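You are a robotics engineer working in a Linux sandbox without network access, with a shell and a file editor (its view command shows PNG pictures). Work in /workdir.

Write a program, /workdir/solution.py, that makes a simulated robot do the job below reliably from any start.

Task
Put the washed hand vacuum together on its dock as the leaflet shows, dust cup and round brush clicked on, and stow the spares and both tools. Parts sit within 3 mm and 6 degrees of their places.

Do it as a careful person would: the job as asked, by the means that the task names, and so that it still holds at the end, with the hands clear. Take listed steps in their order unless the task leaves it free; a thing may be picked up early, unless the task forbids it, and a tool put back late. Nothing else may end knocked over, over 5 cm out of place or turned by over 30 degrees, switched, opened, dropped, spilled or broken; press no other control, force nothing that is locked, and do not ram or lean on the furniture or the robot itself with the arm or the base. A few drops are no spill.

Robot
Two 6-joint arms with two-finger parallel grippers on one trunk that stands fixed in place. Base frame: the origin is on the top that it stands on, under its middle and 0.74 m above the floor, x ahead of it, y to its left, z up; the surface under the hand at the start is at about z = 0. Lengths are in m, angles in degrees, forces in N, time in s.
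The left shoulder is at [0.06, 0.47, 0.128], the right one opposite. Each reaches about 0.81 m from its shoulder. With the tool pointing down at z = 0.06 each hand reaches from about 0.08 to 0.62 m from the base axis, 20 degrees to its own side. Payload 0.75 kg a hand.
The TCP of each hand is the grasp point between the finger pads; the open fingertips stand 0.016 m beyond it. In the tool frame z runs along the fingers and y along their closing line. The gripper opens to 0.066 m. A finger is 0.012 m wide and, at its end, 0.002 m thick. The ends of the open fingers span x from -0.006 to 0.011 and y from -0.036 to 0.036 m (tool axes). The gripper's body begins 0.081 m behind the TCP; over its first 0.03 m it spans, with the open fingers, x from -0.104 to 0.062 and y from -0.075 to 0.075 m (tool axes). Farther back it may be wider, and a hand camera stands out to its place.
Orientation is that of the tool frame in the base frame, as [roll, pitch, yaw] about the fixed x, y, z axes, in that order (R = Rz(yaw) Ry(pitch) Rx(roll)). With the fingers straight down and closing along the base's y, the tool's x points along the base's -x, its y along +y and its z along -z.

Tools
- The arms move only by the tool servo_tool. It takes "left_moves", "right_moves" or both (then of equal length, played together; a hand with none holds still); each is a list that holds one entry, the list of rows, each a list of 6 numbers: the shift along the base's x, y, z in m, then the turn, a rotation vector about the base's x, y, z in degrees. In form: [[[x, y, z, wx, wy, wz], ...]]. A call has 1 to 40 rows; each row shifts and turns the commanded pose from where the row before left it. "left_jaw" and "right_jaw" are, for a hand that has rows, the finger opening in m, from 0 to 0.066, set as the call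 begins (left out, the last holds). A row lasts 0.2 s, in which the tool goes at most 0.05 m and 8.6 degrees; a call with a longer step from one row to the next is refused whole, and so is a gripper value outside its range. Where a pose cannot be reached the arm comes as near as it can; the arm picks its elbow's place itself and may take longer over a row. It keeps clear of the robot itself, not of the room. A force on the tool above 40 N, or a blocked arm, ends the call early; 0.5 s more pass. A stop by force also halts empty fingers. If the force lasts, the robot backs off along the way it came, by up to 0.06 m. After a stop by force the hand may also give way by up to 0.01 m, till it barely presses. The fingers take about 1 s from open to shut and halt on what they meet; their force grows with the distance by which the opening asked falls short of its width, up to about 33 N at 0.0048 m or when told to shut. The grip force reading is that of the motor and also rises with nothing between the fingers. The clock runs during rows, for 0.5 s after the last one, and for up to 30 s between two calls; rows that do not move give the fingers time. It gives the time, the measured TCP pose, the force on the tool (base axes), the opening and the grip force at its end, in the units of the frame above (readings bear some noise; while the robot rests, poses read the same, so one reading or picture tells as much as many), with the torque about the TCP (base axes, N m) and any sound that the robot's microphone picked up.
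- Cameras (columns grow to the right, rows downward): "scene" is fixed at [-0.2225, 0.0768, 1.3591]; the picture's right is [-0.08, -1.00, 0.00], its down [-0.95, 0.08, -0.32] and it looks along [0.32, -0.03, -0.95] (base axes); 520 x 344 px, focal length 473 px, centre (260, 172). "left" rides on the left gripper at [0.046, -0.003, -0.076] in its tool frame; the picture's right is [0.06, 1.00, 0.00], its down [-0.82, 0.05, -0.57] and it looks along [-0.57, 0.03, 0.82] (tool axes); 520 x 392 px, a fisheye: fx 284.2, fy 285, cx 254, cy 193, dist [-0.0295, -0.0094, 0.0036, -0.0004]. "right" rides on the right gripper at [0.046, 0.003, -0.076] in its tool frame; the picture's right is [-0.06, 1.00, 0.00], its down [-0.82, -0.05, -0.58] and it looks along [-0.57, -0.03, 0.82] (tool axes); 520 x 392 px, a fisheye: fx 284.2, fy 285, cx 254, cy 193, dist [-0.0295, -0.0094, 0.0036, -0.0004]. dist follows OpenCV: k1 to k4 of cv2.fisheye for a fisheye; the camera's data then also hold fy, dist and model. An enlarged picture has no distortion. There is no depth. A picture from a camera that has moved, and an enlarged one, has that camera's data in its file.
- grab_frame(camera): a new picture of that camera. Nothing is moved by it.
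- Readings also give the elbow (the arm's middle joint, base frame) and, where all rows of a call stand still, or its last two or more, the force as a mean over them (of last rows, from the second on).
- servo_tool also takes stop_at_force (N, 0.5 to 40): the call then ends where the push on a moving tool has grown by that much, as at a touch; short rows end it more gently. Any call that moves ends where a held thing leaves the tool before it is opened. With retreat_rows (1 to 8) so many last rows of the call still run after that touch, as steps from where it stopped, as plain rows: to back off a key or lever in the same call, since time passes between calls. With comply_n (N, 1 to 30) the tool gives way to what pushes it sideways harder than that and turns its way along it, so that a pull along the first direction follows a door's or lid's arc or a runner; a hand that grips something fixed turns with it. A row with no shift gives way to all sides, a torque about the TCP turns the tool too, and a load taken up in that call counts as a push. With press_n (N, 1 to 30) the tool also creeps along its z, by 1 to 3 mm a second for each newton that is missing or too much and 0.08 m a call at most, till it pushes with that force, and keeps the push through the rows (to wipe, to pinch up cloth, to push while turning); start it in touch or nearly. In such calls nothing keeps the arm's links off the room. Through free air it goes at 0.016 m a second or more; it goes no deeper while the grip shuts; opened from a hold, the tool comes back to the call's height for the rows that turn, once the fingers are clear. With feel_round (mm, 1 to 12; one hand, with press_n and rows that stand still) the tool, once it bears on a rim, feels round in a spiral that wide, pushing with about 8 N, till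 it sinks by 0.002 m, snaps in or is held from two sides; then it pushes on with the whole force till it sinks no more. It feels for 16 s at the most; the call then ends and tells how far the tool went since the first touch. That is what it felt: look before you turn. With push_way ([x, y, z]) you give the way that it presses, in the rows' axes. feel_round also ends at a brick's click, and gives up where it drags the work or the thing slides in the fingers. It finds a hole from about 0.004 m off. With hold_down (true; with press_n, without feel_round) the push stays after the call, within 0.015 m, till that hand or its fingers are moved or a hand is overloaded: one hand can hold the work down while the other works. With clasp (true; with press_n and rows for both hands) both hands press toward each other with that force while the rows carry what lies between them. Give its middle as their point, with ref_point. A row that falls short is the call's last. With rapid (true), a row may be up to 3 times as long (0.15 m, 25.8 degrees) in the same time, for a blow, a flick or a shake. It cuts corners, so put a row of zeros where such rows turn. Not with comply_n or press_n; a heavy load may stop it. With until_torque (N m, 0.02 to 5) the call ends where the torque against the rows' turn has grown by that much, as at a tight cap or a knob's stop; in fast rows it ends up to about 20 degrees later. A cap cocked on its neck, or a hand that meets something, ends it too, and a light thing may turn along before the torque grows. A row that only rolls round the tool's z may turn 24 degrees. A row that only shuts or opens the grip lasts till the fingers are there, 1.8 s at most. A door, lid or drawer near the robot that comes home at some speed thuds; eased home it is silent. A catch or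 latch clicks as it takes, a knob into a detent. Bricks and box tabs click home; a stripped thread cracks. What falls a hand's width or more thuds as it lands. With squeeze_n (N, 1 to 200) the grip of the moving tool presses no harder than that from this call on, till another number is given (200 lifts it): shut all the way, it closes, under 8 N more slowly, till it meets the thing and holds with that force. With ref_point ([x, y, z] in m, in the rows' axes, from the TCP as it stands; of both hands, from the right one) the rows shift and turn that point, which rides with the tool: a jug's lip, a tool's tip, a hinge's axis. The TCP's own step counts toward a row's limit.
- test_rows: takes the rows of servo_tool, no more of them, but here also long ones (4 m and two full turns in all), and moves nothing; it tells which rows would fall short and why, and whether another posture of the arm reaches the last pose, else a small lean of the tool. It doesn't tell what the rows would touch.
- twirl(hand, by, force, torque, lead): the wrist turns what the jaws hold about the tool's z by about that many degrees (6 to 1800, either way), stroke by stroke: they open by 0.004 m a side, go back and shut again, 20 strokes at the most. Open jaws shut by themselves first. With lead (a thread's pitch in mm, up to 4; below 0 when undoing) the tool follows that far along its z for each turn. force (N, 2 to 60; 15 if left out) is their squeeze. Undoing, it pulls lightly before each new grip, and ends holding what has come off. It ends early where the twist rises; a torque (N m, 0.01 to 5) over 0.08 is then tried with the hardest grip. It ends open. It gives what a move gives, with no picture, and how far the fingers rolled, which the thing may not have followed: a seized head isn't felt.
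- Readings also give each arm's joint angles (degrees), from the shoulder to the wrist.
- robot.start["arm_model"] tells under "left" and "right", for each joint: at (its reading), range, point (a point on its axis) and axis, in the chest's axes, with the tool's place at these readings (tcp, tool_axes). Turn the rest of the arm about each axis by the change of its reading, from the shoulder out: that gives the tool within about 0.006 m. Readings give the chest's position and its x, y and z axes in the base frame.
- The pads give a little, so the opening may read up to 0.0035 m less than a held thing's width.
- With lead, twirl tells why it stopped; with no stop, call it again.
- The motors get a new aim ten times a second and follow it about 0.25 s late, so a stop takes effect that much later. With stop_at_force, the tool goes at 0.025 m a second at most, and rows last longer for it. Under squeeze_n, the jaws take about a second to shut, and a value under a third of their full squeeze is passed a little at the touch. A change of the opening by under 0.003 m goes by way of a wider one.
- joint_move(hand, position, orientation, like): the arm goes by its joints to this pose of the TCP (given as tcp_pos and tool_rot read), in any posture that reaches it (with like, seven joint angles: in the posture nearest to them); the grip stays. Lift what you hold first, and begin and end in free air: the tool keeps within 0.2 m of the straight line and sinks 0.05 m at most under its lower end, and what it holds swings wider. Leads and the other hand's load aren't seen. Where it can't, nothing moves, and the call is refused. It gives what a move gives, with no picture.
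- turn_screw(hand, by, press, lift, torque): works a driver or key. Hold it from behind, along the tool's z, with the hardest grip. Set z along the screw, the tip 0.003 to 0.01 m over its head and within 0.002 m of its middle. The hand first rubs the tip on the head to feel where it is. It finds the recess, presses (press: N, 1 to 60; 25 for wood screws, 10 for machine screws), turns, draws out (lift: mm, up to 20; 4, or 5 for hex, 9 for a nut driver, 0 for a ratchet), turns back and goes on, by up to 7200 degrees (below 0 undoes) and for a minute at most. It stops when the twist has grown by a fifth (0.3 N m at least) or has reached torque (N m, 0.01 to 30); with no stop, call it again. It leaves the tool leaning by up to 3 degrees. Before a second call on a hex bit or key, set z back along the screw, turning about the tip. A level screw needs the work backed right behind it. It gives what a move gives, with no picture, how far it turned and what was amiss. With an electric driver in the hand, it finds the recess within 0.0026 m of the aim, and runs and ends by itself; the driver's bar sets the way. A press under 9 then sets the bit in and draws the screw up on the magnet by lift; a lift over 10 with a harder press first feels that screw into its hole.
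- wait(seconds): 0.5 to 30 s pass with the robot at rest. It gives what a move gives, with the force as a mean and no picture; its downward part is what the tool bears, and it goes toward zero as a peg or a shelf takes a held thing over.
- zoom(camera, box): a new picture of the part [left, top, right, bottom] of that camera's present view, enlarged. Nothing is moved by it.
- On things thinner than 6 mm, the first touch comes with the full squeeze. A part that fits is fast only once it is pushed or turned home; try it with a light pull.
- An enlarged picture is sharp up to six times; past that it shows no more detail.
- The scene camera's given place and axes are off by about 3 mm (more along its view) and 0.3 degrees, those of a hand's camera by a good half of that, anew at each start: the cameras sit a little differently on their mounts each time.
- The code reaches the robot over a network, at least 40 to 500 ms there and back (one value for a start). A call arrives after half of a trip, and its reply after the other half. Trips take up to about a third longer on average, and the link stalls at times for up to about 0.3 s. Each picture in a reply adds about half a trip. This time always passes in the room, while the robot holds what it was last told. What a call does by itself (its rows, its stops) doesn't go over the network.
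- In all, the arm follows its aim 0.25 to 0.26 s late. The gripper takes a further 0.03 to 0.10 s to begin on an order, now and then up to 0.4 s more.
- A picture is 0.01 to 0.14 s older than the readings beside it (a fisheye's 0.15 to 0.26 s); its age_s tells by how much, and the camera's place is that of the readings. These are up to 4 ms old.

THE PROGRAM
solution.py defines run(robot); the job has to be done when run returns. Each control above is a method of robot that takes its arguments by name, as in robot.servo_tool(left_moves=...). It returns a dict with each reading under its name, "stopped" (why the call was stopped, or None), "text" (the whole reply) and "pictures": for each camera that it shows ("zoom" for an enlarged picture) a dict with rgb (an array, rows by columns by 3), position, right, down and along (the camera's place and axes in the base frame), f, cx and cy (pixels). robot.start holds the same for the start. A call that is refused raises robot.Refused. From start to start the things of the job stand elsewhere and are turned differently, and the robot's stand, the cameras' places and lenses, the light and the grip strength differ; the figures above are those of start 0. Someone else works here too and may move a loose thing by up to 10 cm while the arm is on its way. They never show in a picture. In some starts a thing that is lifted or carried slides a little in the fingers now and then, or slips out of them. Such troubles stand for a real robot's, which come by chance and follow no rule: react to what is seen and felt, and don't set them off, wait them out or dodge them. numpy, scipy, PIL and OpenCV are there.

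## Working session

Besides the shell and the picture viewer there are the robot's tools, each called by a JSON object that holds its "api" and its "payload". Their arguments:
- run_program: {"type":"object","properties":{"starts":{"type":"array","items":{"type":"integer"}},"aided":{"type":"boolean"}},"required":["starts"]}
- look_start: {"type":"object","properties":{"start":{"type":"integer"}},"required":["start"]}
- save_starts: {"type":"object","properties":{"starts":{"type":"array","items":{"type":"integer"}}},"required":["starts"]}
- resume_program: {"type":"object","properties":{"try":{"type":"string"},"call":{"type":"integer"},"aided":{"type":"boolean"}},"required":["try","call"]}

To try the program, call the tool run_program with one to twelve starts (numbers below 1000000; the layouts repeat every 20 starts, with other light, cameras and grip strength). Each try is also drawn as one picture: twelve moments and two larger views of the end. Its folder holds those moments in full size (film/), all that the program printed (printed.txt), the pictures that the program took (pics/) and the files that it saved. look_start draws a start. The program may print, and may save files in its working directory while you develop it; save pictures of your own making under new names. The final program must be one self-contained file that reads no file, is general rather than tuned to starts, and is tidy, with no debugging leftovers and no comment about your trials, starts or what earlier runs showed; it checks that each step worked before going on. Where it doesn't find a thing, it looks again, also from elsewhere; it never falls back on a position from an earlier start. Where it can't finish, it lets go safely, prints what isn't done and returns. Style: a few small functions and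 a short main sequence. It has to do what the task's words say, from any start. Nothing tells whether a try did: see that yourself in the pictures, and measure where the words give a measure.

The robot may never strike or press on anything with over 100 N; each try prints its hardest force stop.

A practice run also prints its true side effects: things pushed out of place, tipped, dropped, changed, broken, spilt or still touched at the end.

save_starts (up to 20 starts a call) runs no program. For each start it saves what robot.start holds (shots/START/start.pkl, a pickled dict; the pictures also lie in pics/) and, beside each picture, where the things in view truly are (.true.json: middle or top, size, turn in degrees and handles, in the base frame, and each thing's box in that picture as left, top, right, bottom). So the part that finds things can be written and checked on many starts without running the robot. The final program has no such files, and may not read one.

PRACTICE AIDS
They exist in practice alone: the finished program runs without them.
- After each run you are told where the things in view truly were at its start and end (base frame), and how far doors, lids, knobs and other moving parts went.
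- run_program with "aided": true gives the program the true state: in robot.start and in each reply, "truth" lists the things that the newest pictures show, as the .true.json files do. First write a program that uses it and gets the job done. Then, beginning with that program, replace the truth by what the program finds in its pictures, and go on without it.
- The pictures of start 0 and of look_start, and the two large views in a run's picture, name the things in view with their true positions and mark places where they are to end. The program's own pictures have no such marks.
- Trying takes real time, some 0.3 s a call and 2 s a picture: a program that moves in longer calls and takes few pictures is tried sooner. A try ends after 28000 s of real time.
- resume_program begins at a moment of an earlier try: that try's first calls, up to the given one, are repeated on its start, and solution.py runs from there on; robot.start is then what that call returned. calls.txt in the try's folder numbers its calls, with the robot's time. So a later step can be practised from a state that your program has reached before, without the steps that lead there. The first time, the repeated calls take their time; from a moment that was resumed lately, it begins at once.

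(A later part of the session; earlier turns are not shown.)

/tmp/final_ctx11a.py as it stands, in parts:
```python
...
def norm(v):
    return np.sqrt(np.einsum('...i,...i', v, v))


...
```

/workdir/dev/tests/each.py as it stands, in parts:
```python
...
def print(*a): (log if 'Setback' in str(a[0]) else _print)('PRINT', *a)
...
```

{"api": "run_program", "payload": {"starts": [272,273,274,275,276,277,278,279,292,294,296,298]}}

```text
start 272: the program ran to its end; ended at 840 s after 603 calls; force stops 0; side effects: none; picture: runs/055_start272/film.png
truly, at the start (base frame, m): charging dock middle [0.384, 0.09, 0.026], turned -90.0 degrees; motor unit middle [0.485, 0.049, 0.067], turned -101.0 degrees; scent disc middle [0.113, -0.051, 0.006], turned 173.0 degrees; pleated filter middle [0.138, 0.266, 0.028], turned 51.0 degrees; mesh guard middle [0.195, 0.008, 0.026], turned 178.0 degrees; spare battery middle [0.175, 0.135, 0.031], turned 89.0 degrees; pleated filter middle [0.121, 0.054, 0.028], turned 141.0 degrees; crevice tool middle [0.424, -0.152, 0.058], turned -65.0 degrees; upholstery tool middle [0.35, -0.145, 0.03], turned -134.0 degrees; dust cup middle [0.376, 0.327, 0.053], turned 139.0 degrees; round dusting brush middle [0.139, -0.147, 0.028], turned -113.0 degrees; leaflet middle [0.632, 0.1, 0.133], turned -89.0 degrees
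truly, at the end (base frame, m): charging dock middle [0.384, 0.09, 0.026], turned -90.0 degrees; motor unit middle [0.384, 0.089, 0.075], turned -102.0 degrees; pleated filter middle [0.385, 0.211, 0.036], turned 67.0 degrees; mesh guard middle [0.385, 0.089, 0.167], turned -159.0 degrees; spare battery middle [0.383, 0.156, 0.039], turned 90.0 degrees; crevice tool middle [0.384, 0.026, 0.09], turned -90.0 degrees; upholstery tool middle [0.384, -0.026, 0.062], turned -90.0 degrees; dust cup middle [0.384, 0.089, 0.186], turned 110.0 degrees; round dusting brush middle [0.384, 0.089, 0.247], turned -80.0 degrees
The hand vacuum is together on its dock, and the spares and tools are stowed.

start 273: the program ran to its end; ended at 760 s after 603 calls; force stops 0; side effects: none; picture: runs/055_start273/film.png
truly, at the start (base frame, m): charging dock middle [0.383, 0.101, 0.026], turned -91.0 degrees; motor unit middle [0.312, 0.327, 0.067], turned -90.0 degrees; scent disc middle [0.196, 0.038, 0.006], turned -12.0 degrees; pleated filter middle [0.207, 0.222, 0.028], turned 148.0 degrees; mesh guard middle [0.485, -0.072, 0.026], turned -174.0 degrees; spare battery middle [0.241, 0.15, 0.031], turned 69.0 degrees; pleated filter middle [0.251, -0.006, 0.028], turned 103.0 degrees; crevice tool middle [0.414, -0.124, 0.058], turned -169.0 degrees; upholstery tool middle [0.467, -0.25, 0.03], turned -129.0 degrees; dust cup middle [0.46, 0.348, 0.053], turned -54.0 degrees; round dusting brush middle [0.293, -0.232, 0.028], turned 158.0 degrees; leaflet middle [0.623, 0.125, 0.133], turned -91.0 degrees
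truly, at the end (base frame, m): charging dock middle [0.383, 0.101, 0.026], turned -91.0 degrees; motor unit middle [0.383, 0.1, 0.075], turned -108.0 degrees; pleated filter middle [0.385, 0.222, 0.036], turned 161.0 degrees; mesh guard middle [0.383, 0.1, 0.167], turned -68.0 degrees; spare battery middle [0.384, 0.167, 0.039], turned -91.0 degrees; crevice tool middle [0.382, 0.037, 0.09], turned -91.0 degrees; upholstery tool middle [0.382, -0.015, 0.062], turned -91.0 degrees; dust cup middle [0.383, 0.1, 0.186], turned -79.0 degrees; round dusting brush middle [0.383, 0.1, 0.247], turned 168.0 degrees
The hand vacuum is together on its dock, and the spares and tools are stowed.

start 274: the program ran to its end; ended at 1140 s after 811 calls; force stops 0; side effects: none; picture: runs/055_start274/film.png
truly, at the start (base frame, m): charging dock middle [0.314, -0.01, 0.026], turned -89.0 degrees; motor unit middle [0.327, 0.21, 0.067], turned 145.0 degrees; scent disc middle [0.443, 0.295, 0.006], turned 169.0 degrees; pleated filter middle [0.184, 0.426, 0.028], turned -39.0 degrees; mesh guard middle [0.14, 0.048, 0.026], turned -107.0 degrees; spare battery middle [0.42, -0.042, 0.031], turned -46.0 degrees; pleated filter middle [0.114, 0.114, 0.028], turned -19.0 degrees; crevice tool middle [0.53, -0.233, 0.058], turned 13.0 degrees; upholstery tool middle [0.233, -0.255, 0.03], turned 0.0 degrees; dust cup middle [0.287, 0.332, 0.053], turned 130.0 degrees; round dusting brush middle [0.415, -0.19, 0.028], turned 93.0 degrees; leaflet middle [0.572, 0.029, 0.133], turned -92.0 degrees
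truly, at the end (base frame, m): charging dock middle [0.314, -0.01, 0.026], turned -89.0 degrees; motor unit middle [0.315, -0.01, 0.075], turned 134.0 degrees; pleated filter middle [0.312, 0.111, 0.036], turned -125.0 degrees; mesh guard middle [0.314, -0.011, 0.167], turned -140.0 degrees; spare battery middle [0.313, 0.056, 0.039], turned -89.0 degrees; crevice tool middle [0.315, -0.073, 0.09], turned 91.0 degrees; upholstery tool middle [0.316, -0.125, 0.062], turned 91.0 degrees; dust cup middle [0.315, -0.01, 0.186], turned 96.0 degrees; round dusting brush middle [0.315, -0.01, 0.247], turned 77.0 degrees
Setback: the filter does not go in.
The hand vacuum is together on its dock, and the spares and tools are stowed.

start 275: the program ran to its end; ended at 954 s after 753 calls; force stops 0; side effects: none; picture: runs/055_start275/film.png
truly, at the start (base frame, m): charging dock middle [0.375, -0.017, 0.026], turned -93.0 degrees; motor unit middle [0.212, 0.258, 0.067], turned 112.0 degrees; scent disc middle [0.243, -0.027, 0.006], turned 152.0 degrees; pleated filter middle [0.522, 0.27, 0.028], turned -27.0 degrees; mesh guard middle [0.306, 0.208, 0.026], turned -53.0 degrees; spare battery middle [0.53, -0.353, 0.031], turned 21.0 degrees; pleated filter middle [0.158, -0.058, 0.028], turned -116.0 degrees; crevice tool middle [0.493, 0.035, 0.058], turned 78.0 degrees; upholstery tool middle [0.482, -0.088, 0.03], turned 39.0 degrees; dust cup middle [0.388, 0.322, 0.053], turned -73.0 degrees; round dusting brush middle [0.49, -0.255, 0.028], turned 60.0 degrees; leaflet middle [0.633, -0.01, 0.133], turned -90.0 degrees
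truly, at the end (base frame, m): charging dock middle [0.375, -0.017, 0.026], turned -93.0 degrees; motor unit middle [0.376, -0.017, 0.075], turned 107.0 degrees; pleated filter middle [0.381, 0.104, 0.036], turned -49.0 degrees; mesh guard middle [0.376, -0.017, 0.167], turned -120.0 degrees; spare battery middle [0.379, 0.048, 0.039], turned 87.0 degrees; crevice tool middle [0.372, -0.081, 0.09], turned 88.0 degrees; upholstery tool middle [0.37, -0.133, 0.062], turned 87.0 degrees; dust cup middle [0.376, -0.017, 0.186], turned -150.0 degrees; round dusting brush middle [0.376, -0.017, 0.247], turned 136.0 degrees
The hand vacuum is together on its dock, and the spares and tools are stowed.

start 276: the program ran to its end; ended at 784 s after 631 calls; force stops 0; side effects: none; picture: runs/055_start276/film.png
truly, at the start (base frame, m): charging dock middle [0.382, 0.113, 0.026], turned -102.0 degrees; motor unit middle [0.379, 0.445, 0.067], turned 125.0 degrees; scent disc middle [0.261, -0.193, 0.006], turned 11.0 degrees; pleated filter middle [0.141, 0.26, 0.028], turned 171.0 degrees; mesh guard middle [0.055, 0.251, 0.026], turned 153.0 degrees; spare battery middle [0.211, -0.234, 0.031], turned 92.0 degrees; pleated filter middle [0.225, 0.099, 0.028], turned -148.0 degrees; crevice tool middle [0.233, -0.117, 0.058], turned 134.0 degrees; upholstery tool middle [0.348, -0.229, 0.03], turned 90.0 degrees; dust cup middle [0.308, 0.326, 0.053], turned 92.0 degrees; round dusting brush middle [0.194, 0.034, 0.028], turned 115.0 degrees; leaflet middle [0.583, 0.04, 0.133], turned -90.0 degrees
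truly, at the end (base frame, m): charging dock middle [0.382, 0.113, 0.026], turned -102.0 degrees; motor unit middle [0.383, 0.112, 0.075], turned 82.0 degrees; pleated filter middle [0.409, 0.232, 0.036], turned -169.0 degrees; mesh guard middle [0.383, 0.112, 0.167], turned -168.0 degrees; spare battery middle [0.395, 0.177, 0.039], turned 78.0 degrees; crevice tool middle [0.369, 0.051, 0.09], turned 78.0 degrees; upholstery tool middle [0.358, 0.0, 0.062], turned 78.0 degrees; dust cup middle [0.383, 0.112, 0.186], turned 81.0 degrees; round dusting brush middle [0.383, 0.112, 0.247], turned 164.0 degrees
The hand vacuum is together on its dock, and the spares and tools are stowed.

start 277: the program ran to its end; ended at 816 s after 624 calls; force stops 0; side effects: none; picture: runs/055_start277/film.png
truly, at the start (base frame, m): charging dock middle [0.3, 0.096, 0.026], turned -92.0 degrees; motor unit middle [0.408, 0.128, 0.067], turned 81.0 degrees; scent disc middle [0.161, 0.007, 0.006], turned 118.0 degrees; pleated filter middle [0.304, 0.352, 0.028], turned 58.0 degrees; mesh guard middle [0.269, -0.111, 0.026], turned 117.0 degrees; spare battery middle [0.405, -0.107, 0.031], turned -158.0 degrees; pleated filter middle [0.16, 0.063, 0.028], turned 123.0 degrees; crevice tool middle [0.358, -0.162, 0.058], turned 81.0 degrees; upholstery tool middle [0.384, -0.261, 0.03], turned -171.0 degrees; dust cup middle [0.237, 0.419, 0.053], turned 172.0 degrees; round dusting brush middle [0.127, 0.209, 0.028], turned -112.0 degrees; leaflet middle [0.557, 0.107, 0.133], turned -91.0 degrees
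truly, at the end (base frame, m): charging dock middle [0.301, 0.095, 0.026], turned -92.0 degrees; motor unit middle [0.301, 0.095, 0.075], turned 67.0 degrees; pleated filter middle [0.305, 0.217, 0.036], turned 41.0 degrees; mesh guard middle [0.301, 0.096, 0.167], turned 129.0 degrees; spare battery middle [0.304, 0.161, 0.039], turned -92.0 degrees; crevice tool middle [0.299, 0.032, 0.09], turned 88.0 degrees; upholstery tool middle [0.296, -0.02, 0.062], turned -93.0 degrees; dust cup middle [0.301, 0.095, 0.186], turned 126.0 degrees; round dusting brush middle [0.301, 0.095, 0.247], turned -71.0 degrees
The hand vacuum is together on its dock, and the spares and tools are stowed.

start 278: the program ran to its end; ended at 766 s after 613 calls; force stops 0; side effects: none; picture: runs/055_start278/film.png
truly, at the start (base frame, m): charging dock middle [0.385, 0.028, 0.026], turned -79.0 degrees; motor unit middle [0.307, 0.24, 0.067], turned -93.0 degrees; scent disc middle [0.196, -0.053, 0.006], turned 37.0 degrees; pleated filter middle [0.242, 0.303, 0.028], turned -60.0 degrees; mesh guard middle [0.239, 0.011, 0.026], turned -165.0 degrees; spare battery middle [0.097, -0.055, 0.031], turned -57.0 degrees; pleated filter middle [0.399, 0.249, 0.028], turned 55.0 degrees; crevice tool middle [0.232, -0.13, 0.058], turned -141.0 degrees; upholstery tool middle [0.342, -0.234, 0.03], turned 78.0 degrees; dust cup middle [0.121, 0.156, 0.053], turned 91.0 degrees; round dusting brush middle [0.201, 0.097, 0.028], turned 15.0 degrees; leaflet middle [0.586, 0.042, 0.133], turned -90.0 degrees
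truly, at the end (base frame, m): charging dock middle [0.385, 0.028, 0.026], turned -79.0 degrees; motor unit middle [0.385, 0.028, 0.075], turned -98.0 degrees; pleated filter middle [0.362, 0.147, 0.036], turned -49.0 degrees; mesh guard middle [0.384, 0.028, 0.167], turned -138.0 degrees; spare battery middle [0.373, 0.092, 0.039], turned -78.0 degrees; crevice tool middle [0.397, -0.034, 0.09], turned -78.0 degrees; upholstery tool middle [0.408, -0.086, 0.062], turned 101.0 degrees; dust cup middle [0.385, 0.028, 0.186], turned 157.0 degrees; round dusting brush middle [0.385, 0.028, 0.247], turned 144.0 degrees
The hand vacuum is together on its dock, and the spares and tools are stowed.

start 279: the program ran to its end; ended at 830 s after 605 calls; force stops 0; side effects: none; picture: runs/055_start279/film.png
truly, at the start (base frame, m): charging dock middle [0.37, -0.015, 0.026], turned -91.0 degrees; motor unit middle [0.18, 0.154, 0.067], turned -60.0 degrees; scent disc middle [0.263, -0.051, 0.006], turned -82.0 degrees; pleated filter middle [0.507, 0.292, 0.028], turned -164.0 degrees; mesh guard middle [0.177, 0.267, 0.026], turned 92.0 degrees; spare battery middle [0.47, -0.232, 0.031], turned -95.0 degrees; pleated filter middle [0.302, 0.224, 0.028], turned 36.0 degrees; crevice tool middle [0.199, -0.242, 0.058], turned 154.0 degrees; upholstery tool middle [0.489, -0.362, 0.03], turned 3.0 degrees; dust cup middle [0.474, 0.219, 0.053], turned 89.0 degrees; round dusting brush middle [0.15, 0.033, 0.028], turned 70.0 degrees; leaflet middle [0.624, -0.012, 0.133], turned -92.0 degrees
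truly, at the end (base frame, m): charging dock middle [0.37, -0.015, 0.026], turned -91.0 degrees; motor unit middle [0.369, -0.016, 0.075], turned -44.0 degrees; mesh guard middle [0.37, -0.018, 0.167], turned -17.0 degrees; spare battery middle [0.371, 0.051, 0.039], turned -92.0 degrees; pleated filter middle [0.373, 0.106, 0.036], turned 2.0 degrees; crevice tool middle [0.368, -0.079, 0.09], turned -91.0 degrees; upholstery tool middle [0.366, -0.131, 0.062], turned 89.0 degrees; dust cup middle [0.369, -0.016, 0.186], turned 28.0 degrees; round dusting brush middle [0.369, -0.016, 0.247], turned 82.0 degrees
The hand vacuum is together on its dock, and the spares and tools are stowed.

start 292: the program ran to its end; ended at 798 s after 631 calls; force stops 0; side effects: none; picture: runs/055_start292/film.png
truly, at the start (base frame, m): charging dock middle [0.384, 0.09, 0.026], turned -90.0 degrees; motor unit middle [0.485, 0.049, 0.067], turned -101.0 degrees; scent disc middle [0.113, -0.051, 0.006], turned 173.0 degrees; pleated filter middle [0.138, 0.266, 0.028], turned 51.0 degrees; mesh guard middle [0.195, 0.008, 0.026], turned 178.0 degrees; spare battery middle [0.175, 0.135, 0.031], turned 89.0 degrees; pleated filter middle [0.121, 0.054, 0.028], turned 141.0 degrees; crevice tool middle [0.424, -0.152, 0.058], turned -65.0 degrees; upholstery tool middle [0.35, -0.145, 0.03], turned -134.0 degrees; dust cup middle [0.376, 0.327, 0.053], turned 139.0 degrees; round dusting brush middle [0.139, -0.147, 0.028], turned -113.0 degrees; leaflet middle [0.632, 0.1, 0.133], turned -89.0 degrees
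truly, at the end (base frame, m): charging dock middle [0.384, 0.09, 0.026], turned -90.0 degrees; motor unit middle [0.384, 0.089, 0.075], turned -101.0 degrees; pleated filter middle [0.385, 0.211, 0.036], turned 69.0 degrees; mesh guard middle [0.384, 0.089, 0.167], turned -155.0 degrees; spare battery middle [0.385, 0.156, 0.039], turned 90.0 degrees; crevice tool middle [0.384, 0.026, 0.09], turned -90.0 degrees; upholstery tool middle [0.384, -0.026, 0.062], turned -90.0 degrees; dust cup middle [0.384, 0.089, 0.186], turned 112.0 degrees; round dusting brush middle [0.384, 0.089, 0.247], turned -85.0 degrees
The hand vacuum is together on its dock, and the spares and tools are stowed.

start 294: the program ran to its end; ended at 1048 s after 664 calls; force stops 0; side effects: none; picture: runs/055_start294/film.png
truly, at the start (base frame, m): charging dock middle [0.314, -0.01, 0.026], turned -89.0 degrees; motor unit middle [0.327, 0.21, 0.067], turned 145.0 degrees; scent disc middle [0.443, 0.295, 0.006], turned 169.0 degrees; pleated filter middle [0.184, 0.426, 0.028], turned -39.0 degrees; mesh guard middle [0.14, 0.048, 0.026], turned -107.0 degrees; spare battery middle [0.42, -0.042, 0.031], turned -46.0 degrees; pleated filter middle [0.114, 0.114, 0.028], turned -19.0 degrees; crevice tool middle [0.53, -0.233, 0.058], turned 13.0 degrees; upholstery tool middle [0.233, -0.255, 0.03], turned 0.0 degrees; dust cup middle [0.287, 0.332, 0.053], turned 130.0 degrees; round dusting brush middle [0.415, -0.19, 0.028], turned 93.0 degrees; leaflet middle [0.572, 0.029, 0.133], turned -92.0 degrees
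truly, at the end (base frame, m): charging dock middle [0.314, -0.01, 0.026], turned -89.0 degrees; motor unit middle [0.314, -0.01, 0.075], turned 132.0 degrees; pleated filter middle [0.312, 0.112, 0.036], turned 52.0 degrees; mesh guard middle [0.313, -0.01, 0.167], turned -141.0 degrees; spare battery middle [0.313, 0.056, 0.039], turned -88.0 degrees; crevice tool middle [0.315, -0.074, 0.09], turned 91.0 degrees; upholstery tool middle [0.316, -0.125, 0.062], turned 91.0 degrees; dust cup middle [0.314, -0.01, 0.186], turned 83.0 degrees; round dusting brush middle [0.314, -0.01, 0.247], turned 75.0 degrees
The hand vacuum is together on its dock, and the spares and tools are stowed.

start 296: the program ran to its end; ended at 951 s after 671 calls; force stops 0; side effects: none; picture: runs/055_start296/film.png
truly, at the start (base frame, m): charging dock middle [0.382, 0.113, 0.026], turned -102.0 degrees; motor unit middle [0.379, 0.445, 0.067], turned 125.0 degrees; scent disc middle [0.261, -0.193, 0.006], turned 11.0 degrees; pleated filter middle [0.141, 0.26, 0.028], turned 171.0 degrees; mesh guard middle [0.055, 0.251, 0.026], turned 153.0 degrees; spare battery middle [0.211, -0.234, 0.031], turned 92.0 degrees; pleated filter middle [0.225, 0.099, 0.028], turned -148.0 degrees; crevice tool middle [0.233, -0.117, 0.058], turned 134.0 degrees; upholstery tool middle [0.348, -0.229, 0.03], turned 90.0 degrees; dust cup middle [0.308, 0.326, 0.053], turned 92.0 degrees; round dusting brush middle [0.194, 0.034, 0.028], turned 115.0 degrees; leaflet middle [0.583, 0.04, 0.133], turned -90.0 degrees
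truly, at the end (base frame, m): charging dock middle [0.382, 0.113, 0.026], turned -102.0 degrees; motor unit middle [0.383, 0.112, 0.075], turned 82.0 degrees; pleated filter middle [0.409, 0.232, 0.036], turned -169.0 degrees; mesh guard middle [0.382, 0.113, 0.167], turned -170.0 degrees; spare battery middle [0.396, 0.177, 0.039], turned 78.0 degrees; crevice tool middle [0.369, 0.051, 0.09], turned 78.0 degrees; upholstery tool middle [0.357, 0.0, 0.062], turned 78.0 degrees; dust cup middle [0.383, 0.112, 0.186], turned 76.0 degrees; round dusting brush middle [0.383, 0.112, 0.247], turned 150.0 degrees
The hand vacuum is together on its dock, and the spares and tools are stowed.

start 298: the program ran to its end; ended at 956 s after 610 calls; force stops 0; side effects: none; picture: runs/055_start298/film.png
truly, at the start (base frame, m): charging dock middle [0.385, 0.028, 0.026], turned -79.0 degrees; motor unit middle [0.307, 0.24, 0.067], turned -93.0 degrees; scent disc middle [0.196, -0.053, 0.006], turned 37.0 degrees; pleated filter middle [0.242, 0.303, 0.028], turned -60.0 degrees; mesh guard middle [0.239, 0.011, 0.026], turned -165.0 degrees; spare battery middle [0.097, -0.055, 0.031], turned -57.0 degrees; pleated filter middle [0.399, 0.249, 0.028], turned 55.0 degrees; crevice tool middle [0.232, -0.13, 0.058], turned -141.0 degrees; upholstery tool middle [0.342, -0.234, 0.03], turned 78.0 degrees; dust cup middle [0.121, 0.156, 0.053], turned 91.0 degrees; round dusting brush middle [0.201, 0.097, 0.028], turned 15.0 degrees; leaflet middle [0.586, 0.042, 0.133], turned -90.0 degrees
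truly, at the end (base frame, m): charging dock middle [0.385, 0.028, 0.026], turned -79.0 degrees; motor unit middle [0.385, 0.028, 0.075], turned -92.0 degrees; pleated filter middle [0.362, 0.148, 0.036], turned -45.0 degrees; mesh guard middle [0.386, 0.027, 0.167], turned -136.0 degrees; spare battery middle [0.373, 0.092, 0.039], turned 101.0 degrees; crevice tool middle [0.397, -0.035, 0.09], turned -78.0 degrees; upholstery tool middle [0.408, -0.085, 0.062], turned 101.0 degrees; dust cup middle [0.385, 0.028, 0.186], turned 147.0 degrees; round dusting brush middle [0.385, 0.028, 0.247], turned 87.0 degrees
The hand vacuum is together on its dock, and the spares and tools are stowed.
```

```bash
cd /workdir/dev; cat src/g_skill.py
```

```text
# ---------------------------------------------------------------- seeing from the hands

SEEN, WELL_SEEN = 0.29, 0.35
SLACK, FIRST_SLACK, WIDE_SLACK = doubt_of(0.7, 0.7, 0.25, 0.25), doubt_of(4, 2, 0.5, 2), doubt_of(10, 10, 6, 3)
SLIP_DOUBT = np.diag(np.array([3 * MM, 0.8 * MM, 3 * MM, 2 * DEG, 5 * DEG, 2 * DEG]) ** 2)


def locate_things(world, view, things, doubt, guess=None):
    """Fit things as one body; the fit gives the pose of the first."""
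    anchor = things[0].T
    return locate(view, [(thing.shape, inv(anchor) @ thing.T) for thing in things],
                  anchor if guess is None else guess, doubt, world.placed(things))


def sight(world, arm, view, things, slack=SLACK):
    """Set an arm's error right by things in its view. Tells whether they were seen."""
    known = things[0].T
    arm.loosen(known, slack)
    fit = locate_things(world, view, things, arm.doubt_at(known))
    log(' sight', arm.name, things[0].kind, fit.score, fit.count, dd(known, fit.T), sd(fit.spread))  #D
    if fit.score > SEEN:
        arm.correct(fit.T, known, fit.spread)
        view.frame = known @ inv(fit.T) @ view.frame
    return fit.score > SEEN


def must_sight(world, arm, view, things, slack=SLACK):
    if not sight(world, arm, view, things, slack):
        raise Trouble(f'the {things[0].kind} is not where it was', world.one('dock') if things[0].step else things[0])


def blur(view, T, across, along):
    """The doubt that stays in any fit: so many mm across the line of sight and along it."""
    ray = np.r_[unit(T[:3, 3] - view.frame[:3, 3]), 0, 0, 0]
    return doubt_of(across, across, 0.5, 0.5) + np.outer(ray, ray) * (along * MM) ** 2


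def check_grip(world, arm, view):
    """Find how the part lies in the fingers, where it may have slid or swung. Gives the doubt about that."""
    def merit(fit, swing):
        change = step_between(part.T, fit.T)
        return fit.score - 3 * norm(change[:3]) - (norm(change[3:]) / swing) ** 2

    part, pad, axes = arm.load, arm.tool @ pose(PAD), np.kron(np.eye(2), arm.tool[:3, :3])
    doubt = doubt_moved(axes @ SLIP_DOUBT @ axes.T, (part.T - pad)[:3, 3])
    slid = [moved(arm.tool @ arm.first_grip, -UP * slide) for slide in (0, 0.01, 0.02)]
    fits = [locate_things(world, view, [part], doubt / 9)]
    fits += [locate_things(world, view, [part], doubt, T) for T in [part.T, *slid]]
    fit = max(fits, key=lambda fit: merit(fit, 11 * DEG))
    if fit.score < WELL_SEEN:
        swung = [pad @ pose(turn=[0, swing * DEG, 0]) @ inv(pad) @ part.T for swing in (-30, -15, 15, 30)]
        fits += [locate_things(world, view, [part], doubt, T) for T in swung]
        fit = max(fits, key=lambda fit: merit(fit, 120 * DEG))
    log(' grip', fit.score, fit.count, dd(part.T, fit.T), sd(fit.spread))  #D
    if fit.score < SEEN:
        return doubt
    part.T, arm.grip = fit.T, inv(arm.tool) @ fit.T
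    return fit.spread + blur(view, part.T, 0.4, 1.5)


def side_view(world, arm, part, step):
    """An enlarged picture that shows a part and the things it is to sit on."""
    guides = world.guides(step)
    top = guides[0].T[2, 3] + guides[0].shape.height - part.T[2, 3]
    view = arm.look(around(part.T, 0.04, top - 0.05, max(top + 0.03, min(part.shape.height, 0.065))))
    must_sight(world, arm, view, guides)
    return view


def watch(world, arm, view, part, doubt):
    """Fit a part in an arm's view. The fit's spread takes in the doubt about that arm."""
    fit = locate_things(world, view, [part], doubt)
    log(' watch', fit.score, fit.count, dd(part.T, fit.T), sd(fit.spread), 'ray', unit(part.T[:3, 3] - view.frame[:3, 3]))  #D
    fit.spread = fit.spread + arm.doubt_at(part.T) + blur(view, part.T, 0.15, 2)
    return fit


def measure(world, arm, step):
    """Find the held part's pose over its seat with the cameras of both hands.
    Where the two plainly disagree, the one that looks on from the side is believed."""
    part, view = arm.load, arm.look()
    in_hand = check_grip(world, arm, view)
    sight(world, arm, view, world.guides(step))
    arm.loosen(part.T, in_hand)
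    view = side_view(world, arm.other, part, step)
    fit, wide = (watch(world, arm.other, view, part, arm.doubt_at(part.T) + slack)
                 for slack in (doubt_of(2, 2, 1.5, 1.5), WIDE_SLACK))
    if fit.score < max(SEEN, 0.7 * wide.score):
        fit = wide
        arm.loosen(part.T, WIDE_SLACK)
        log('WIDE')  #D
    if fit.score < SEEN:
        raise Trouble(f'the {part.kind} is not seen at its seat')
    doubt = arm.doubt_at(part.T)
    gain = doubt @ inv(doubt + fit.spread)
    arm.correct(part.T, moved(part.T, gain @ step_between(part.T, fit.T)), doubt - gain @ doubt)


def seems_home(world, arm, part, step):
    """Whether an arm's camera shows that a part is in its place."""
    goal, fit = world.goal(step), watch(world, arm, side_view(world, arm, part, step), part, doubt_of(2, 2, 2, 3))
    miss = (fit.T - goal)[:3, 3]
    twist = 0 if part.shape.round else np.arcsin(abs(np.sin(yaw_of(fit.T) - yaw_of(goal))))
    near = miss @ np.linalg.solve(fit.spread[:3, :3] + np.eye(3) * (2.5 * MM) ** 2, miss) < 1
    log('END', dd(goal, fit.T), near, tru(part.kind))  #D
    return fit.score > WELL_SEEN and near and max(lean_of(fit.T), twist) < 4.5 * DEG


# ---------------------------------------------------------------- handling

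def approach(world, arm, T, opening, part):
    """Bring the tool to a pose at a part, by the sight of that part."""
    park(world, arm.other)
    arm.set_jaw(opening)
    travel(world, arm, backed_off(T))
    for back, slack in ((35 * MM, FIRST_SLACK), (12 * MM, 4 * SLACK), (0, SLACK), (0, SLACK)):
        view = arm.look(None if back else around(part.T, part.shape.radius + 6 * MM, 0, part.shape.height))
        must_sight(world, arm, view, [part], slack)
        arm.settle(backed_off(T, back), (2.5 * MM, 3 * MM) if back else (1.2 * MM, MM))
        log('at', dd(T, arm.tool), tru(part.kind))  #D
        if norm((backed_off(T, back) - arm.tool)[:3, 3]) > 8 * MM:
            raise Trouble(f'the hand does not get to the {part.kind}')


def grasp(world, part, hold):
    arm, T = hold.arm, part.T @ hold.pose
    approach(world, arm, T, hold.opening, part)
    arm.clicked = False
    arm.set_jaw(0)
    log('closed', arm.opening / MM, dd(T, arm.tool), arm.force)  #D
    if abs(arm.opening - hold.width + MM) > 5 * MM:
        arm.set_jaw(hold.opening)
        raise Trouble(f'the fingers missed the {part.kind}', part)
    arm.load_with(part)


def take(world, part, hold):
    """Pick a part up, clear of what it sits in."""
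    arm = hold.arm
    rise = max([25 * MM] + [(below.T - part.T)[2, 3] + below.shape.height for below in world.under(part.T)])
    grasp(world, part, hold)
    arm.go(moved(arm.tool, UP * (rise + 15 * MM)), 8 * MM)
    check_grip(world, arm, arm.look())
    log('lifted', arm.opening / MM, dd(inv(hold.pose), arm.grip), tru(part.kind))  #D


def holding_at(arm, goal, height):
    """The tool's pose that puts the held part so high over a goal."""
    return moved(goal, UP * height) @ inv(arm.grip)


def height_over(part, goal):
    return part.T[2, 3] - goal[2, 3]


def lower(arm, goal, end, lag=4.5 * MM):
    """Let the held part down to a height over the goal. Gives False where it meets something first."""
    asked = got = height_over(arm.load, goal)
    while asked > end:
        asked = max(end, min(asked - MM, got - lag - 0.5 * MM), asked - 4 * MM)
        stopped = arm.go(holding_at(arm, goal, asked), 2.5 * MM, free=False)['short']
        before, got = got, height_over(arm.load, goal)
        log('  down', asked / MM, dd(goal, arm.load.T), arm.force)  #D
        if stopped or arm.clicked or got - asked > lag and before - got < 0.7 * MM:
            return False
    return True


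def press(arm, goal):
    if not arm.clicked:
        lower(arm, goal, -20 * MM, 12 * MM)


def line_up(world, arm, step, goal, rim):
    """Bring the held part's foot to the middle of its seat, just over the rim."""
    for height in (9, 7, 6):
        arm.settle(holding_at(arm, goal, rim + height * MM), (1.2 * MM, 2 * MM), 2, arm.grip[:3, 3])
        measure(world, arm, step)
        miss = step_between(goal, arm.load.T)
        log('over', dd(goal, arm.load.T), tru(arm.load.kind))  #D
        if norm(miss[:2]) < 2 * MM and norm(miss[3:]) < 1.5 * DEG:
            break
    for height in (5, 2.5):
        arm.settle(holding_at(arm, goal, rim + height * MM), (height * 0.2 * MM, 1.5 * MM), 4, arm.grip[:3, 3])
    log('lined', dd(goal, arm.load.T))  #D


def let_go(arm):
    """Ease the push, open the fingers and back off. After a click they open at once, lest they lever
    the joint. Fingertips that are caught in a hole are shut again and lifted till they can open."""
    T, opening = arm.tool, min(arm.opening + 14 * MM, OPEN)
    arm.unload()
    arm.go(T, free=False, **(arm.jaw(opening) if arm.clicked else {}))
    arm.set_jaw(opening)
    while arm.opening < opening - 8 * MM and T[2, 3] < arm.free_height:
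        log('CAUGHT', arm.opening / MM, dd(T, arm.tool))  #D
        arm.set_jaw(0)
        T = moved(T, UP * 2 * MM)
        arm.go(T, free=False)
        arm.set_jaw(opening)
    log('opened', dd(T, arm.tool))  #D
    arm.go(backed_off(T, 12 * MM), 5 * MM)
    arm.go(backed_off(T), 10 * MM)


def set_down(world, arm, spot):
    """Put the held part on the table."""
    travel(world, arm, holding_at(arm, spot, 35 * MM))
    view = arm.look()
    check_grip(world, arm, view)
    take_bearings(world, arm, view)
    arm.settle(holding_at(arm, spot, 18 * MM), (2 * MM, 1.5 * MM))
    if lower(arm, spot, -25 * MM):
        raise Trouble('the table was not felt')
    arm.load.T, arm.load.doubtful = spot, arm.load.doubtful or lean_of(spot) > 10 * DEG
    let_go(arm)


def put_aside(world, arm):
    """Stand the held part in the open, or else lay it down so that it can be stood up next."""
    costs, spots = places_aside(world, arm, arm.load, arm.grip, arm.held_width)
    if not len(spots):
        raise Trouble(f'there is no room for the {arm.load.kind}')
    if lean_of(spots[0]) > 10 * DEG:
        costs += righting_costs(world, arm.load, spots).clip(None, 30)
    set_down(world, arm, spots[costs.argmin()])


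def bring_over(world, arm, step, goal, rims):
    """Carry the held part to its seat, and have the other hand look on from the side."""
    part, watcher = arm.load, arm.other
    travel(world, arm, holding_at(arm, goal, rims[0] + 30 * MM))
    sight(world, arm, arm.look(), world.on_dock(), FIRST_SLACK)
    gap = around(goal, part.shape.radius, rims[-1] + MM, rims[0] + 20 * MM)
    watcher.set_jaw(OPEN)
    travel(world, watcher, viewpoint(world, watcher, gap, [part, world.one('dock'), *world.under(goal)]))
    must_sight(world, watcher, watcher.look(), world.on_dock(), FIRST_SLACK)
    measure(world, arm, step)
    arm.settle(holding_at(arm, goal, rims[0] + 16 * MM), (3 * MM, 3 * MM), 2, arm.grip[:3, 3])


def insert(world, arm, step, goal, rims):
    """Lower the held part into its seat, lifting it and aiming anew whenever it lands on a rim."""
    part, rim = arm.load, rims[0]
    for _ in range(8):
        line_up(world, arm, step, goal, rim)
        if rim > rims[-1] and lower(arm, goal, rims[-1] + 8 * MM):
            rim = rims[-1]
            continue
        lower(arm, goal, (step.drop or -8) * MM)
        if step.clicks and height_over(part, goal) < 5 * MM:
            press(arm, goal)
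        if arm.clicked:
            return
        measure(world, arm, step)
        log('in?', dd(goal, part.T), arm.force, tru(part.kind))  #D
        if height_over(part, goal) < (step.drop + 2.5) * MM:
            if step.clicks:
                press(arm, goal)
            return
        if height_over(part, goal) > rim + 5 * MM:
            rim = rims[0]
    loose = next((below for below in world.under(goal)[-1:] if below.step.drop), None)
    raise Trouble(f'the {part.kind} does not go in', loose)


def seat(world, arm, step, goal):
    """Put the held part into its place, let go, and see that it stays there."""
    part, rims = arm.load, [(rim - step.home) * MM for rim in step.rims]
    bring_over(world, arm, step, goal, rims)
    with suppress(Slip):
        insert(world, arm, step, goal, rims)
    part.T, part.doubtful = goal, True
    let_go(arm)
    if not (arm.clicked if step.clicks else any(seems_home(world, eye, part, step) for eye in (arm.other, arm))):
        raise Trouble(f'the {part.kind} is not home yet')
    world.accept(part, step)


def press_home(world, part):
    """Take hold of a part that sits in its place, and press it down."""
    hold = min(holds(world, part, part.T, grips=PRESSING_GRIPS), key=lambda hold: hold.cost)
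    if hold.cost == np.inf:
        raise Trouble(f'the {part.kind} is out of reach')
    log('press_home', part.kind, hold.cost, hold.arm.name, 180 - lean_of(hold.pose) / DEG)  #D
    goal = part.T
    grasp(world, part, hold)
    with suppress(Slip):
        press(hold.arm, goal)
    part.T = goal
    let_go(hold.arm)


def flatten(world, part, step):
    """Sweep the shut fingertips over a disc that has tipped in its well, so that it lies flat."""
    goal, low_side = world.goal(step), unit(part.T[:3, 2] * np.sign(part.T[2, 2]) * [1, 1, 0])
    top = (carry(part.T, part.shape.edges[:, :3])[:, 2].max() - goal[2, 3]) / MM
    start = pose(goal[:3, 3] + 7 * MM * low_side, UP * np.arctan2(low_side[1], low_side[0]))
    poses = [start @ grip_pose(max(top, 20) + 1, heading, tilt) for heading in (90, 270) for tilt in (-15, 0, 15)]
    costs = {arm: pose_costs(world, arm, poses, 0, 30 * MM, [part, *world.under(goal)]) for arm in world.arms}
    arm = min(costs, key=lambda arm: costs[arm].min())
    if np.isinf(costs[arm]).all():
        raise Trouble(f'the {part.kind} is out of reach')
    T = poses[costs[arm].argmin()]
    log('flatten', arm.name, costs[arm], top, low_side)  #D
    approach(world, arm, T, MM, world.guides(step)[0])
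    for along, up in ((14, 0), (7, 15)):
        arm.go(moved(T, (up * UP - along * low_side) * MM), 3 * MM, free=False)
        log(' swept', dd(T, arm.tool), arm.force, arm.look() and tru(part.kind))  #D
    arm.go(backed_off(arm.tool, 50 * MM))
    arm.set_jaw(OPEN)
    part.T = goal
    if not seems_home(world, arm, part, step):
        raise Trouble(f'the {part.kind} does not lie flat yet')
    world.accept(part, step)
```

```bash
cd /workdir/dev; cat lib.py | head -40; cat lg; cat > _q.py <<'E'
import glob,pickle,numpy as np
for d in sorted(glob.glob('/workdir/runs/053_*')+glob.glob('/workdir/runs/045_*')):
    o=pickle.load(open(d+'/out.pkl','rb')); seq=[]; dock=None; mot=None
    for n,name,kw,r in o['calls']:
        T={t['name']:t for t in r.get('truth') or []}
        if 'charging dock' in T: dock=np.array(T['charging dock']['centre'])
        if 'motor unit' in T: mot=np.array(T['motor unit']['centre'])
        if 'mesh guard' in T and name!='servo_tool':
            g=np.array(T['mesh guard']['centre'])
            if abs(g[2]-.167)<.0015 and np.linalg.norm((g-dock)[:2])<.01:
                e=tuple(np.round((g-dock)[:2]*1000,1).tolist())+tuple(np.round((mot-dock)[:2]*1000,1).tolist())
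                if not seq or seq[-1][1]!=e: seq.append((n,e))
    print(d[-12:],seq[:1],seq[-1:],len(seq))
E
timeout 500 python3 _q.py
```

```text
import sys,glob; sys.path.insert(0,'/workdir/dev')
from util import *
for _f in sorted(glob.glob('/workdir/dev/src/[a-y]_*.py')):
    exec(compile(open(_f).read(),_f,'exec'),globals())
NAMES={'charging dock':'dock','motor unit':'motor','scent disc':'disc','pleated filter':'filter','mesh guard':'guard','spare battery':'battery','crevice tool':'crevice','upholstery tool':'upholstery','dust cup':'cup','round dusting brush':'brush','leaflet':'leaflet'}
def tpose(t): return pose([t['centre'][0],t['centre'][1],t['foot_top_z'][0]],[0,0,t['yaw']*DEG])
def draw(view,things,T,others=(),k=2,im=None,col=(0,255,0),crop=None):
    if im is None: im=cv2.resize((255*(view.rgb[...,::-1]/255)**0.75).astype(np.uint8),None,fx=k,fy=k,interpolation=cv2.INTER_CUBIC)
    P,D=edges_in_view(view,things,T,others); u=view.project(P)
    u=u[sample(view.free,u)>0.99] if len(u) else u
    for x,y in (u+0.5)*k-0.5:
        cv2.circle(im,(int(round(x)),int(round(y))),0 if k<2 else 1,col,-1)
    if crop and len(u):
        c=((u.max(0)+u.min(0))/2*k).astype(int); im=cv2.getRectSubPix(im,crop,(float(c[0]),float(c[1])))
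    return im
def log(*a): pass
class Fake:
    def __init__(s,st): s.start=pickle.load(open(f'/workdir/shots/{st}/start.pkl','rb'))
def truth_things(tr):
    out=[]
    for t in tr:
        k=NAMES[t['name']]; out.append(Thing(k,tpose(t)))
    return out
def all_truth(st):
    seen={}
    for c in('scene','left','right'):
        for t in json.load(open(f'/workdir/shots/{st}/pics/000_{c}.true.json'))['things']: seen[t['name'],tuple(t['centre'])]=t
    return list(seen.values())
def shp(n): return SHAPES[n] if n in SHAPES else globals()[n]
def unn(L): return [(shp(n),T) for n,T in L]
def rundir(r):
    g=sorted(glob.glob(f'/workdir/runs/{r}' if 'start' in r else '/workdir/runs/%03d_start%s'%(int(r.split(':')[0]),r.split(':')[1]))); return g[-1]
def loadrun(r):
    d=rundir(r); o=pickle.load(open(d+'/out.pkl','rb'))
    files=sorted([f for f in glob.glob(d+'/pics/*.png') if '/000_' not in f],key=lambda f:int(os.path.basename(f).split('_')[0]))
    o['png']=dict(zip([c[0] for c in o['calls'] if c[1] in('zoom','grab_frame')],files))
    for f in o['fits']: f['n']=int(f['tag'].split('_')[0]); f['png']=o['png'].get(f['n']) or f"{d}/pics/{f['tag']}.png"
    return o
def fview(f):
    v=View(loadpic(f['png'])); v.frame=f['frame']; v.blockers=unn(f['blockers'])
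#!/bin/bash
# lg RUN:START from to [pattern]
r=${1%:*}; s=${1#*:}; f=/workdir/runs/$(printf %03d $r)_start$s/log.txt
awk -v a=${2:-0} -v b=${3:-99999} '$1+0>=a && $1+0<=b' $f | grep -E "${4:-.}" | grep -vE "${5:-follow| way }" | sed -E 's/  +/ /g; s/\[ /[/g; s/ \]/]/g; s/ t[0-9]+ / /; s/([0-9]\.[0-9])[0-9]([] ])/\1\2/3g' | sed -E '/sight|grip|watch/ s/\] \[[^]]*\]/]/' | cut -c1-170
045_start200 [(247, (0.0, 1.0, 0.0, 0.0))] [(253, (-1.0, 1.0, 0.0, 0.0))] 3
045_start201 [(226, (0.0, 3.0, 1.0, 1.0))] [(305, (0.0, 1.0, 0.0, 0.0))] 3
045_start202 [(258, (3.0, -3.0, 1.0, -1.0))] [(490, (1.0, -2.0, 0.0, -1.0))] 3
045_start203 [(225, (2.0, 1.0, 1.0, 0.0))] [(382, (1.0, -1.0, 0.0, -1.0))] 4
045_start204 [(235, (1.0, -2.0, 1.0, -1.0))] [(241, (0.0, -1.0, 0.0, 0.0))] 2
045_start205 [] [] 0
045_start206 [(223, (1.0, -1.0, 0.0, 0.0))] [(292, (-1.0, -1.0, 0.0, 0.0))] 2
045_start207 [(222, (2.0, -3.0, 1.0, -2.0))] [(228, (1.0, -1.0, 1.0, -1.0))] 2
045_start208 [(222, (2.0, 2.0, 1.0, 1.0))] [(302, (1.0, 1.0, 0.0, 1.0))] 3
045_start209 [(256, (0.0, -2.0, 0.0, -1.0))] [(381, (0.0, -1.0, 0.0, -1.0))] 2
045_start210 [(239, (1.0, -2.0, 1.0, -1.0))] [(245, (0.0, 0.0, 0.0, 0.0))] 2
045_start211 [(230, (0.0, 0.0, 0.0, 0.0))] [(236, (0.0, 1.0, 0.0, -1.0))] 3
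053_start234 [(216, (1.0, 2.0, 0.0, 1.0))] [(286, (0.0, 0.0, 0.0, 0.0))] 3
053_start235 [(229, (1.0, -1.0, 1.0, -1.0))] [(306, (1.0, -2.0, 1.0, 0.0))] 3
053_start236 [(272, (2.0, -1.0, 1.0, -1.0))] [(400, (1.0, -1.0, 1.0, -1.0))] 3
053_start237 [(226, (1.0, -2.0, 1.0, -1.0))] [(585, (0.0, -1.0, 0.0, -1.0))] 4
053_start238 [(220, (2.0, -2.0, 1.0, -1.0))] [(301, (0.0, -1.0, 0.0, -1.0))] 4
053_start239 [(224, (0.0, -2.0, 0.0, -2.0))] [(230, (0.0, -1.0, 0.0, -1.0))] 2
053_start242 [(216, (1.0, -1.0, 1.0, -1.0))] [(222, (0.0, -1.0, 1.0, -1.0))] 2
053_start245 [(284, (1.0, 0.0, 0.0, -1.0))] [(606, (0.0, 1.0, 0.0, -1.0))] 6
053_start249 [(223, (1.0, -3.0, 1.0, -1.0))] [(229, (0.0, -1.0, 0.0, 0.0))] 2
053_start252 [(206, (2.0, -3.0, 1.0, -1.0))] [(476, (2.0, -2.0, 1.0, -1.0))] 3
053_start253 [(264, (0.0, -2.0, 0.0, -1.0))] [(270, (0.0, -1.0, 0.0, -1.0))] 2
053_start254 [(219, (0.0, 1.0, 0.0, 0.0))] [(338, (-1.0, 0.0, -1.0, 0.0))] 3
```

```bash
cd /workdir/dev; for r in 53:252 53:235 53:249; do s=${r#*:}; f=/workdir/runs/053_start$s/log.txt; a=$(grep "===== guard" $f | tail -1 | cut -d' ' -f1); b=$(grep "===== cup" $f | head -1| cut -d' ' -f1); echo $r; ./lg $r $a $b "=====|over|lined|down|in\?|opened|END"; done; grep -n "def goal" -A14 src/e_plan.py;  grep -n "def accept" -A10 src/e_plan.py; grep -n "def guides" -A6 src/e_plan.py; grep -n "def tru" -A16 z_dev.py
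```

```text
53:252
167 ===== guard 0.06 left 0.04 20.00
189 over [0.45 -0.04 51.6 -0.3 0.1 0.5] guard xyz [385, 89, 219] yaw -156.0 tilt 1 foot 193
191 lined [-0.34 -0.11 46.2 -0.1 0.0 0.2]
192 down 42.28 [0.06 -0.2 42.6 -0. -0.1 -0.2] [1.7 -2. 3.1]
193 down 38.28 [0.02 -0.3 38.5 -0. -0.0 -0.] [0.7 -1.2 2.2]
194 down 34.28 [-0.96 -0.1 35.8 0.0 0.1 -0.0] [3.1 -3.1 3.2]
195 down 30.86 [0.72 0. 31.0 -0.0 0.0 0.2] [5.2 -5.1 1.9]
196 down 26.86 [0.04 -0.1 25.3 0.0 -0.0 -0.1] [7.5 -8.1 2.7]
197 down 22.86 [0.07 -0.1 23.8 -0.0 0.0 -0.1] [5.9 -6.9 2.4]
198 down 18.86 [-0.25 0.0 20.3 -0.0 0.0 -0.1] [5. -7.3 2.9]
199 down 15.33 [-0.82 -0.8 15.8 -0.0 -0.0 -0.1] [0.2 -0.7 -1.]
200 down 11.33 [-0.26 -0.7 10.1 -0.2 -0.0 0.0] [-0.1 -1.2 2.8]
201 down 7.33 [0.29 0.4 5.8 0.2 -0. 0.0] [0.9 -0.2 3.4]
202 down 3.33 [-0.19 -0.1 3.4 -0. 0.0 -0.0] [2.2 -4.4 2.8]
203 down -0.67 [-0.58 0.2 -0.0 0.0 0.1 -0.0] [0.4 -1.4 3.2]
204 down -4.67 [0.71 -1.7 -0.8 -0.5 -0.2 0.1] [-0.6 1.7 9.3]
205 down -5.82 [1.27 -2.4 -0.8 -0.7 -0.3 0.1] [0.9 -1.5 13.6]
207 in? [0.06 -0.07 -0.0 -0.1 0.0 0.5] [0.9 -1.5 13.6] guard xyz [386, 87, 167] yaw -157.0 tilt 1 foot 141
209 opened [0.11 -0.21 0.1 0. 0. 0.]
212 END [1.47 -0.71 -0.5 -0.0 0.2 119.8] True guard xyz [386, 88, 167] yaw -157.0 tilt 0 foot 141
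224 ===== cup 1.04 left 0.02 20.00
53:235
182 ===== guard 1.40 left 0.04 30.00
208 over [-0.6 -0.17 51.92 0.0 0.5 -0.0] guard xyz [376, -17, 219] yaw -118.0 tilt 1 foot 193
214 lined [0.86 -0.68 48.0 -0.3 -0.1 -0.0]
215 down 44.05 [0.65 -0.1 46.0 -0.1 -0.1 0.0] [5.5 -6.7 4.2]
216 down 41.05 [0.2 0.62 39.0 0.2 -0.0 0.0] [6.9 -9.5 3.3]
217 down 37.05 [-1.33 -0.0 35.9 -0.0 0.1 -0.2] [7.4 -10.8 2.2]
218 down 33.05 [-0.82 1.1 30.5 0.1 0.1 0.1] [1.7 -1.7 0.2]
219 down 29.05 [0.13 0.3 28.8 0.0 -0.0 0.1] [1.2 -1.3 2.8]
220 down 25.05 [0.5 0.31 25.6 0.0 -0.1 0.1] [0.5 -2.6 3.7]
221 down 21.05 [0.15 0.7 18.6 0.2 0.0 0.0] [2.7 -4. 3.6]
222 down 17.05 [-0.75 0.4 14.7 0.0 0.2 0.1] [4.6 -5.2 2.8]
223 down 13.05 [-1.03 1.2 9.3 0.2 0.3 0.1] [4.3 -7. 3.3]
224 down 9.05 [0.06 0.5 6.6 0.1 0.0 -0.2] [3.8 -5.3 2.1]
225 down 5.05 [-0.36 0.7 2.4 0.1 0.0 -0.1] [4.1 -5.7 2.4]
226 down 1.05 [0.38 0.4 -0.3 0.0 -0.1 -0.1] [3.4 -4.9 7.6]
227 down -2.95 [0.87 -1.3 -0.2 -0.5 -0.3 0.1] [3.4 -5.2 13.2]
228 down -5.23 [0.92 -2.0 -0.1 -0.8 -0.3 0.0] [3.3 -4.2 12.9]
230 in? [0.14 1.33 0.0 0.1 -0.2 0.0] [3.3 -4.2 12.9] guard xyz [376, -18, 167] yaw -118.0 tilt 1 foot 141
232 opened [-0.29 0.24 -0.4 -0. 0.0 -0.3]
235 END [1.78 -0.38 -0.7 -0.0 -0.0 29.9] True guard xyz [377, -18, 167] yaw -119.0 tilt 0 foot 141
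247 ===== cup 3.75 left 0.02 40.00
53:249
183 ===== guard 0.63 left 0.04 10.00
206 over [0.03 -0.79 53.2 -0.2 0. -0.0] guard xyz [240, 43, 221] yaw 88.0 tilt 0 foot 195
209 lined [-0.4 0.23 45.72 0.2 0.0 0.1]
210 down 41.72 [-0.35 -0.1 42.9 -0.0 -0.0 0.0] [3.5 -9. 3.7]
211 down 37.92 [-0.15 -0.1 38.3 -0.0 -0.0 -0.] [3.1 -7.8 2.7]
212 down 33.92 [-0.07 -0.5 34.0 -0.0 -0.0 0.0] [3.4 -8.6 2.3]
213 down 29.92 [-0.49 0.5 30.9 0.0 0.0 0.0] [4.1 -9. 2.1]
214 down 25.93 [-0.42 -0.3 25.0 -0.1 0. 0.0] [2. -5.1 2.6]
215 down 21.93 [0.17 -0.9 21.4 -0.2 -0.1 0.0] [1.2 -1.2 3.2]
216 down 17.93 [0.1 -1.04 16.0 -0.1 -0.0 -0.0] [-1.3 0.7 1.4]
217 down 13.93 [0.02 -0.9 15.1 0.0 0.0 -0.0] [1.6 -3.1 2.9]
218 down 10.14 [-0.27 -0.2 11.9 -0.1 -0.0 0.0] [3.8 -8.3 2.]
219 down 6.94 [0.69 -0.1 5.6 -0.2 -0.1 -0.0] [0.1 -1.7 2.8]
220 down 2.94 [0.33 -0.2 2.8 -0.1 -0.0 -0.0] [1.2 -1.1 2.9]
221 down -1.06 [-0.03 -1.4 -0.2 -0.3 -0.1 -0.1] [1.1 -0.7 9.3]
222 down -5.06 [1.19 -3. -0.3 -0.8 -0.4 -0.3] [1.7 -4.2 14.8]
224 in? [-0.28 -1.1 0.05 0.0 0.2 -0.3] [1.7 -4.2 14.8] guard xyz [240, 42, 167] yaw 88.0 tilt 1 foot 141
226 opened [-0.83 -1.41 -0.1 -0.3 0.1 0.0]
229 END [-0.16 0.17 -0.4 0.0 0.0 -14.8] True guard xyz [239, 44, 167] yaw 89.0 tilt 0 foot 141
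240 ===== cup 0.38 left 0.02 20.00
89:    def goal(self, step):
90-        return self.one('dock').T @ pose([step.x * MM, 0, step.home * MM])
91-
92-    def guides(self, step):
93-        return [self.one(kind) for kind in step.guides]
94-
95-    def on_dock(self):
96-        """The dock, and all that sits on it."""
97-        return [self.one('dock'), *self.seated()]
98-
99-    def under(self, goal):
100-        """The seated parts that are in line with a goal, from the bottom up."""
101-        return [part for part in self.seated() if norm((part.T - goal)[:2, 3]) < 0.02]
102-
103-    def placed(self, but=()):
58:    def accept(self, part, step):
59-        part.step, part.doubtful, self.tried = step, False, []
60-        self.put(part, self.goal(step))
61-
62-    def lose(self, thing):
63-        if thing in self.things:
64-            self.things.remove(thing)
65-            self.lost = sorted([*self.lost, thing], key=lambda thing: STOCK.index(thing.kind))
66-            thing.doubtful, thing.step = thing.kind in GRIPS, None
67-
68-    def one(self, kind):
92:    def guides(self, step):
93-        return [self.one(kind) for kind in step.guides]
94-
95-    def on_dock(self):
96-        """The dock, and all that sits on it."""
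97-        return [self.one('dock'), *self.seated()]
98-
11:def truth_things(tr):
12-    return [Thing(NAMES[t['name']],tpose(t)) for t in tr if t['name'] in NAMES]
13:def tru(kind):
14-    return ' | '.join('%s xyz %s yaw %s tilt %s foot %s'%(kind,np.round(np.array(t['centre'])*1000).astype(int).tolist(),t['yaw'],t['tilt'],round(t['foot_top_z'][0]*1000)) for t in _S.truth if NAMES.get(t['name'])==kind)
15-class _Proxy:
16-    def __init__(s,r):
17-        s.r=r; s.start=r.start; s.Refused=r.Refused; _S.truth=r.start.get('truth') or []
18-        for k,p in (r.start.get('pictures') or {}).items(): p['tag']='000_'+k
19-    def __getattr__(s,name):
20-        def f(**kw):
21-            _S.n+=1
22-            if _time.time()-_S.t0>_S.cap: raise RuntimeError('time cap')
23-            r=getattr(s.r,name)(**kw)
24-            _S.t=r.get('t',_S.t) or _S.t
25-            if r.get('truth'): _S.truth=r['truth']
26-            for k,p in (r.get('pictures') or {}).items(): p['tag']='%03d_%s'%(_S.n,k)
27-            _S.calls.append((_S.n,name,kw,{k:v for k,v in r.items() if k!='pictures'}))
28-            if r.get('stopped'): log('STOPPED',r['stopped'])
29-            for k in r:
```

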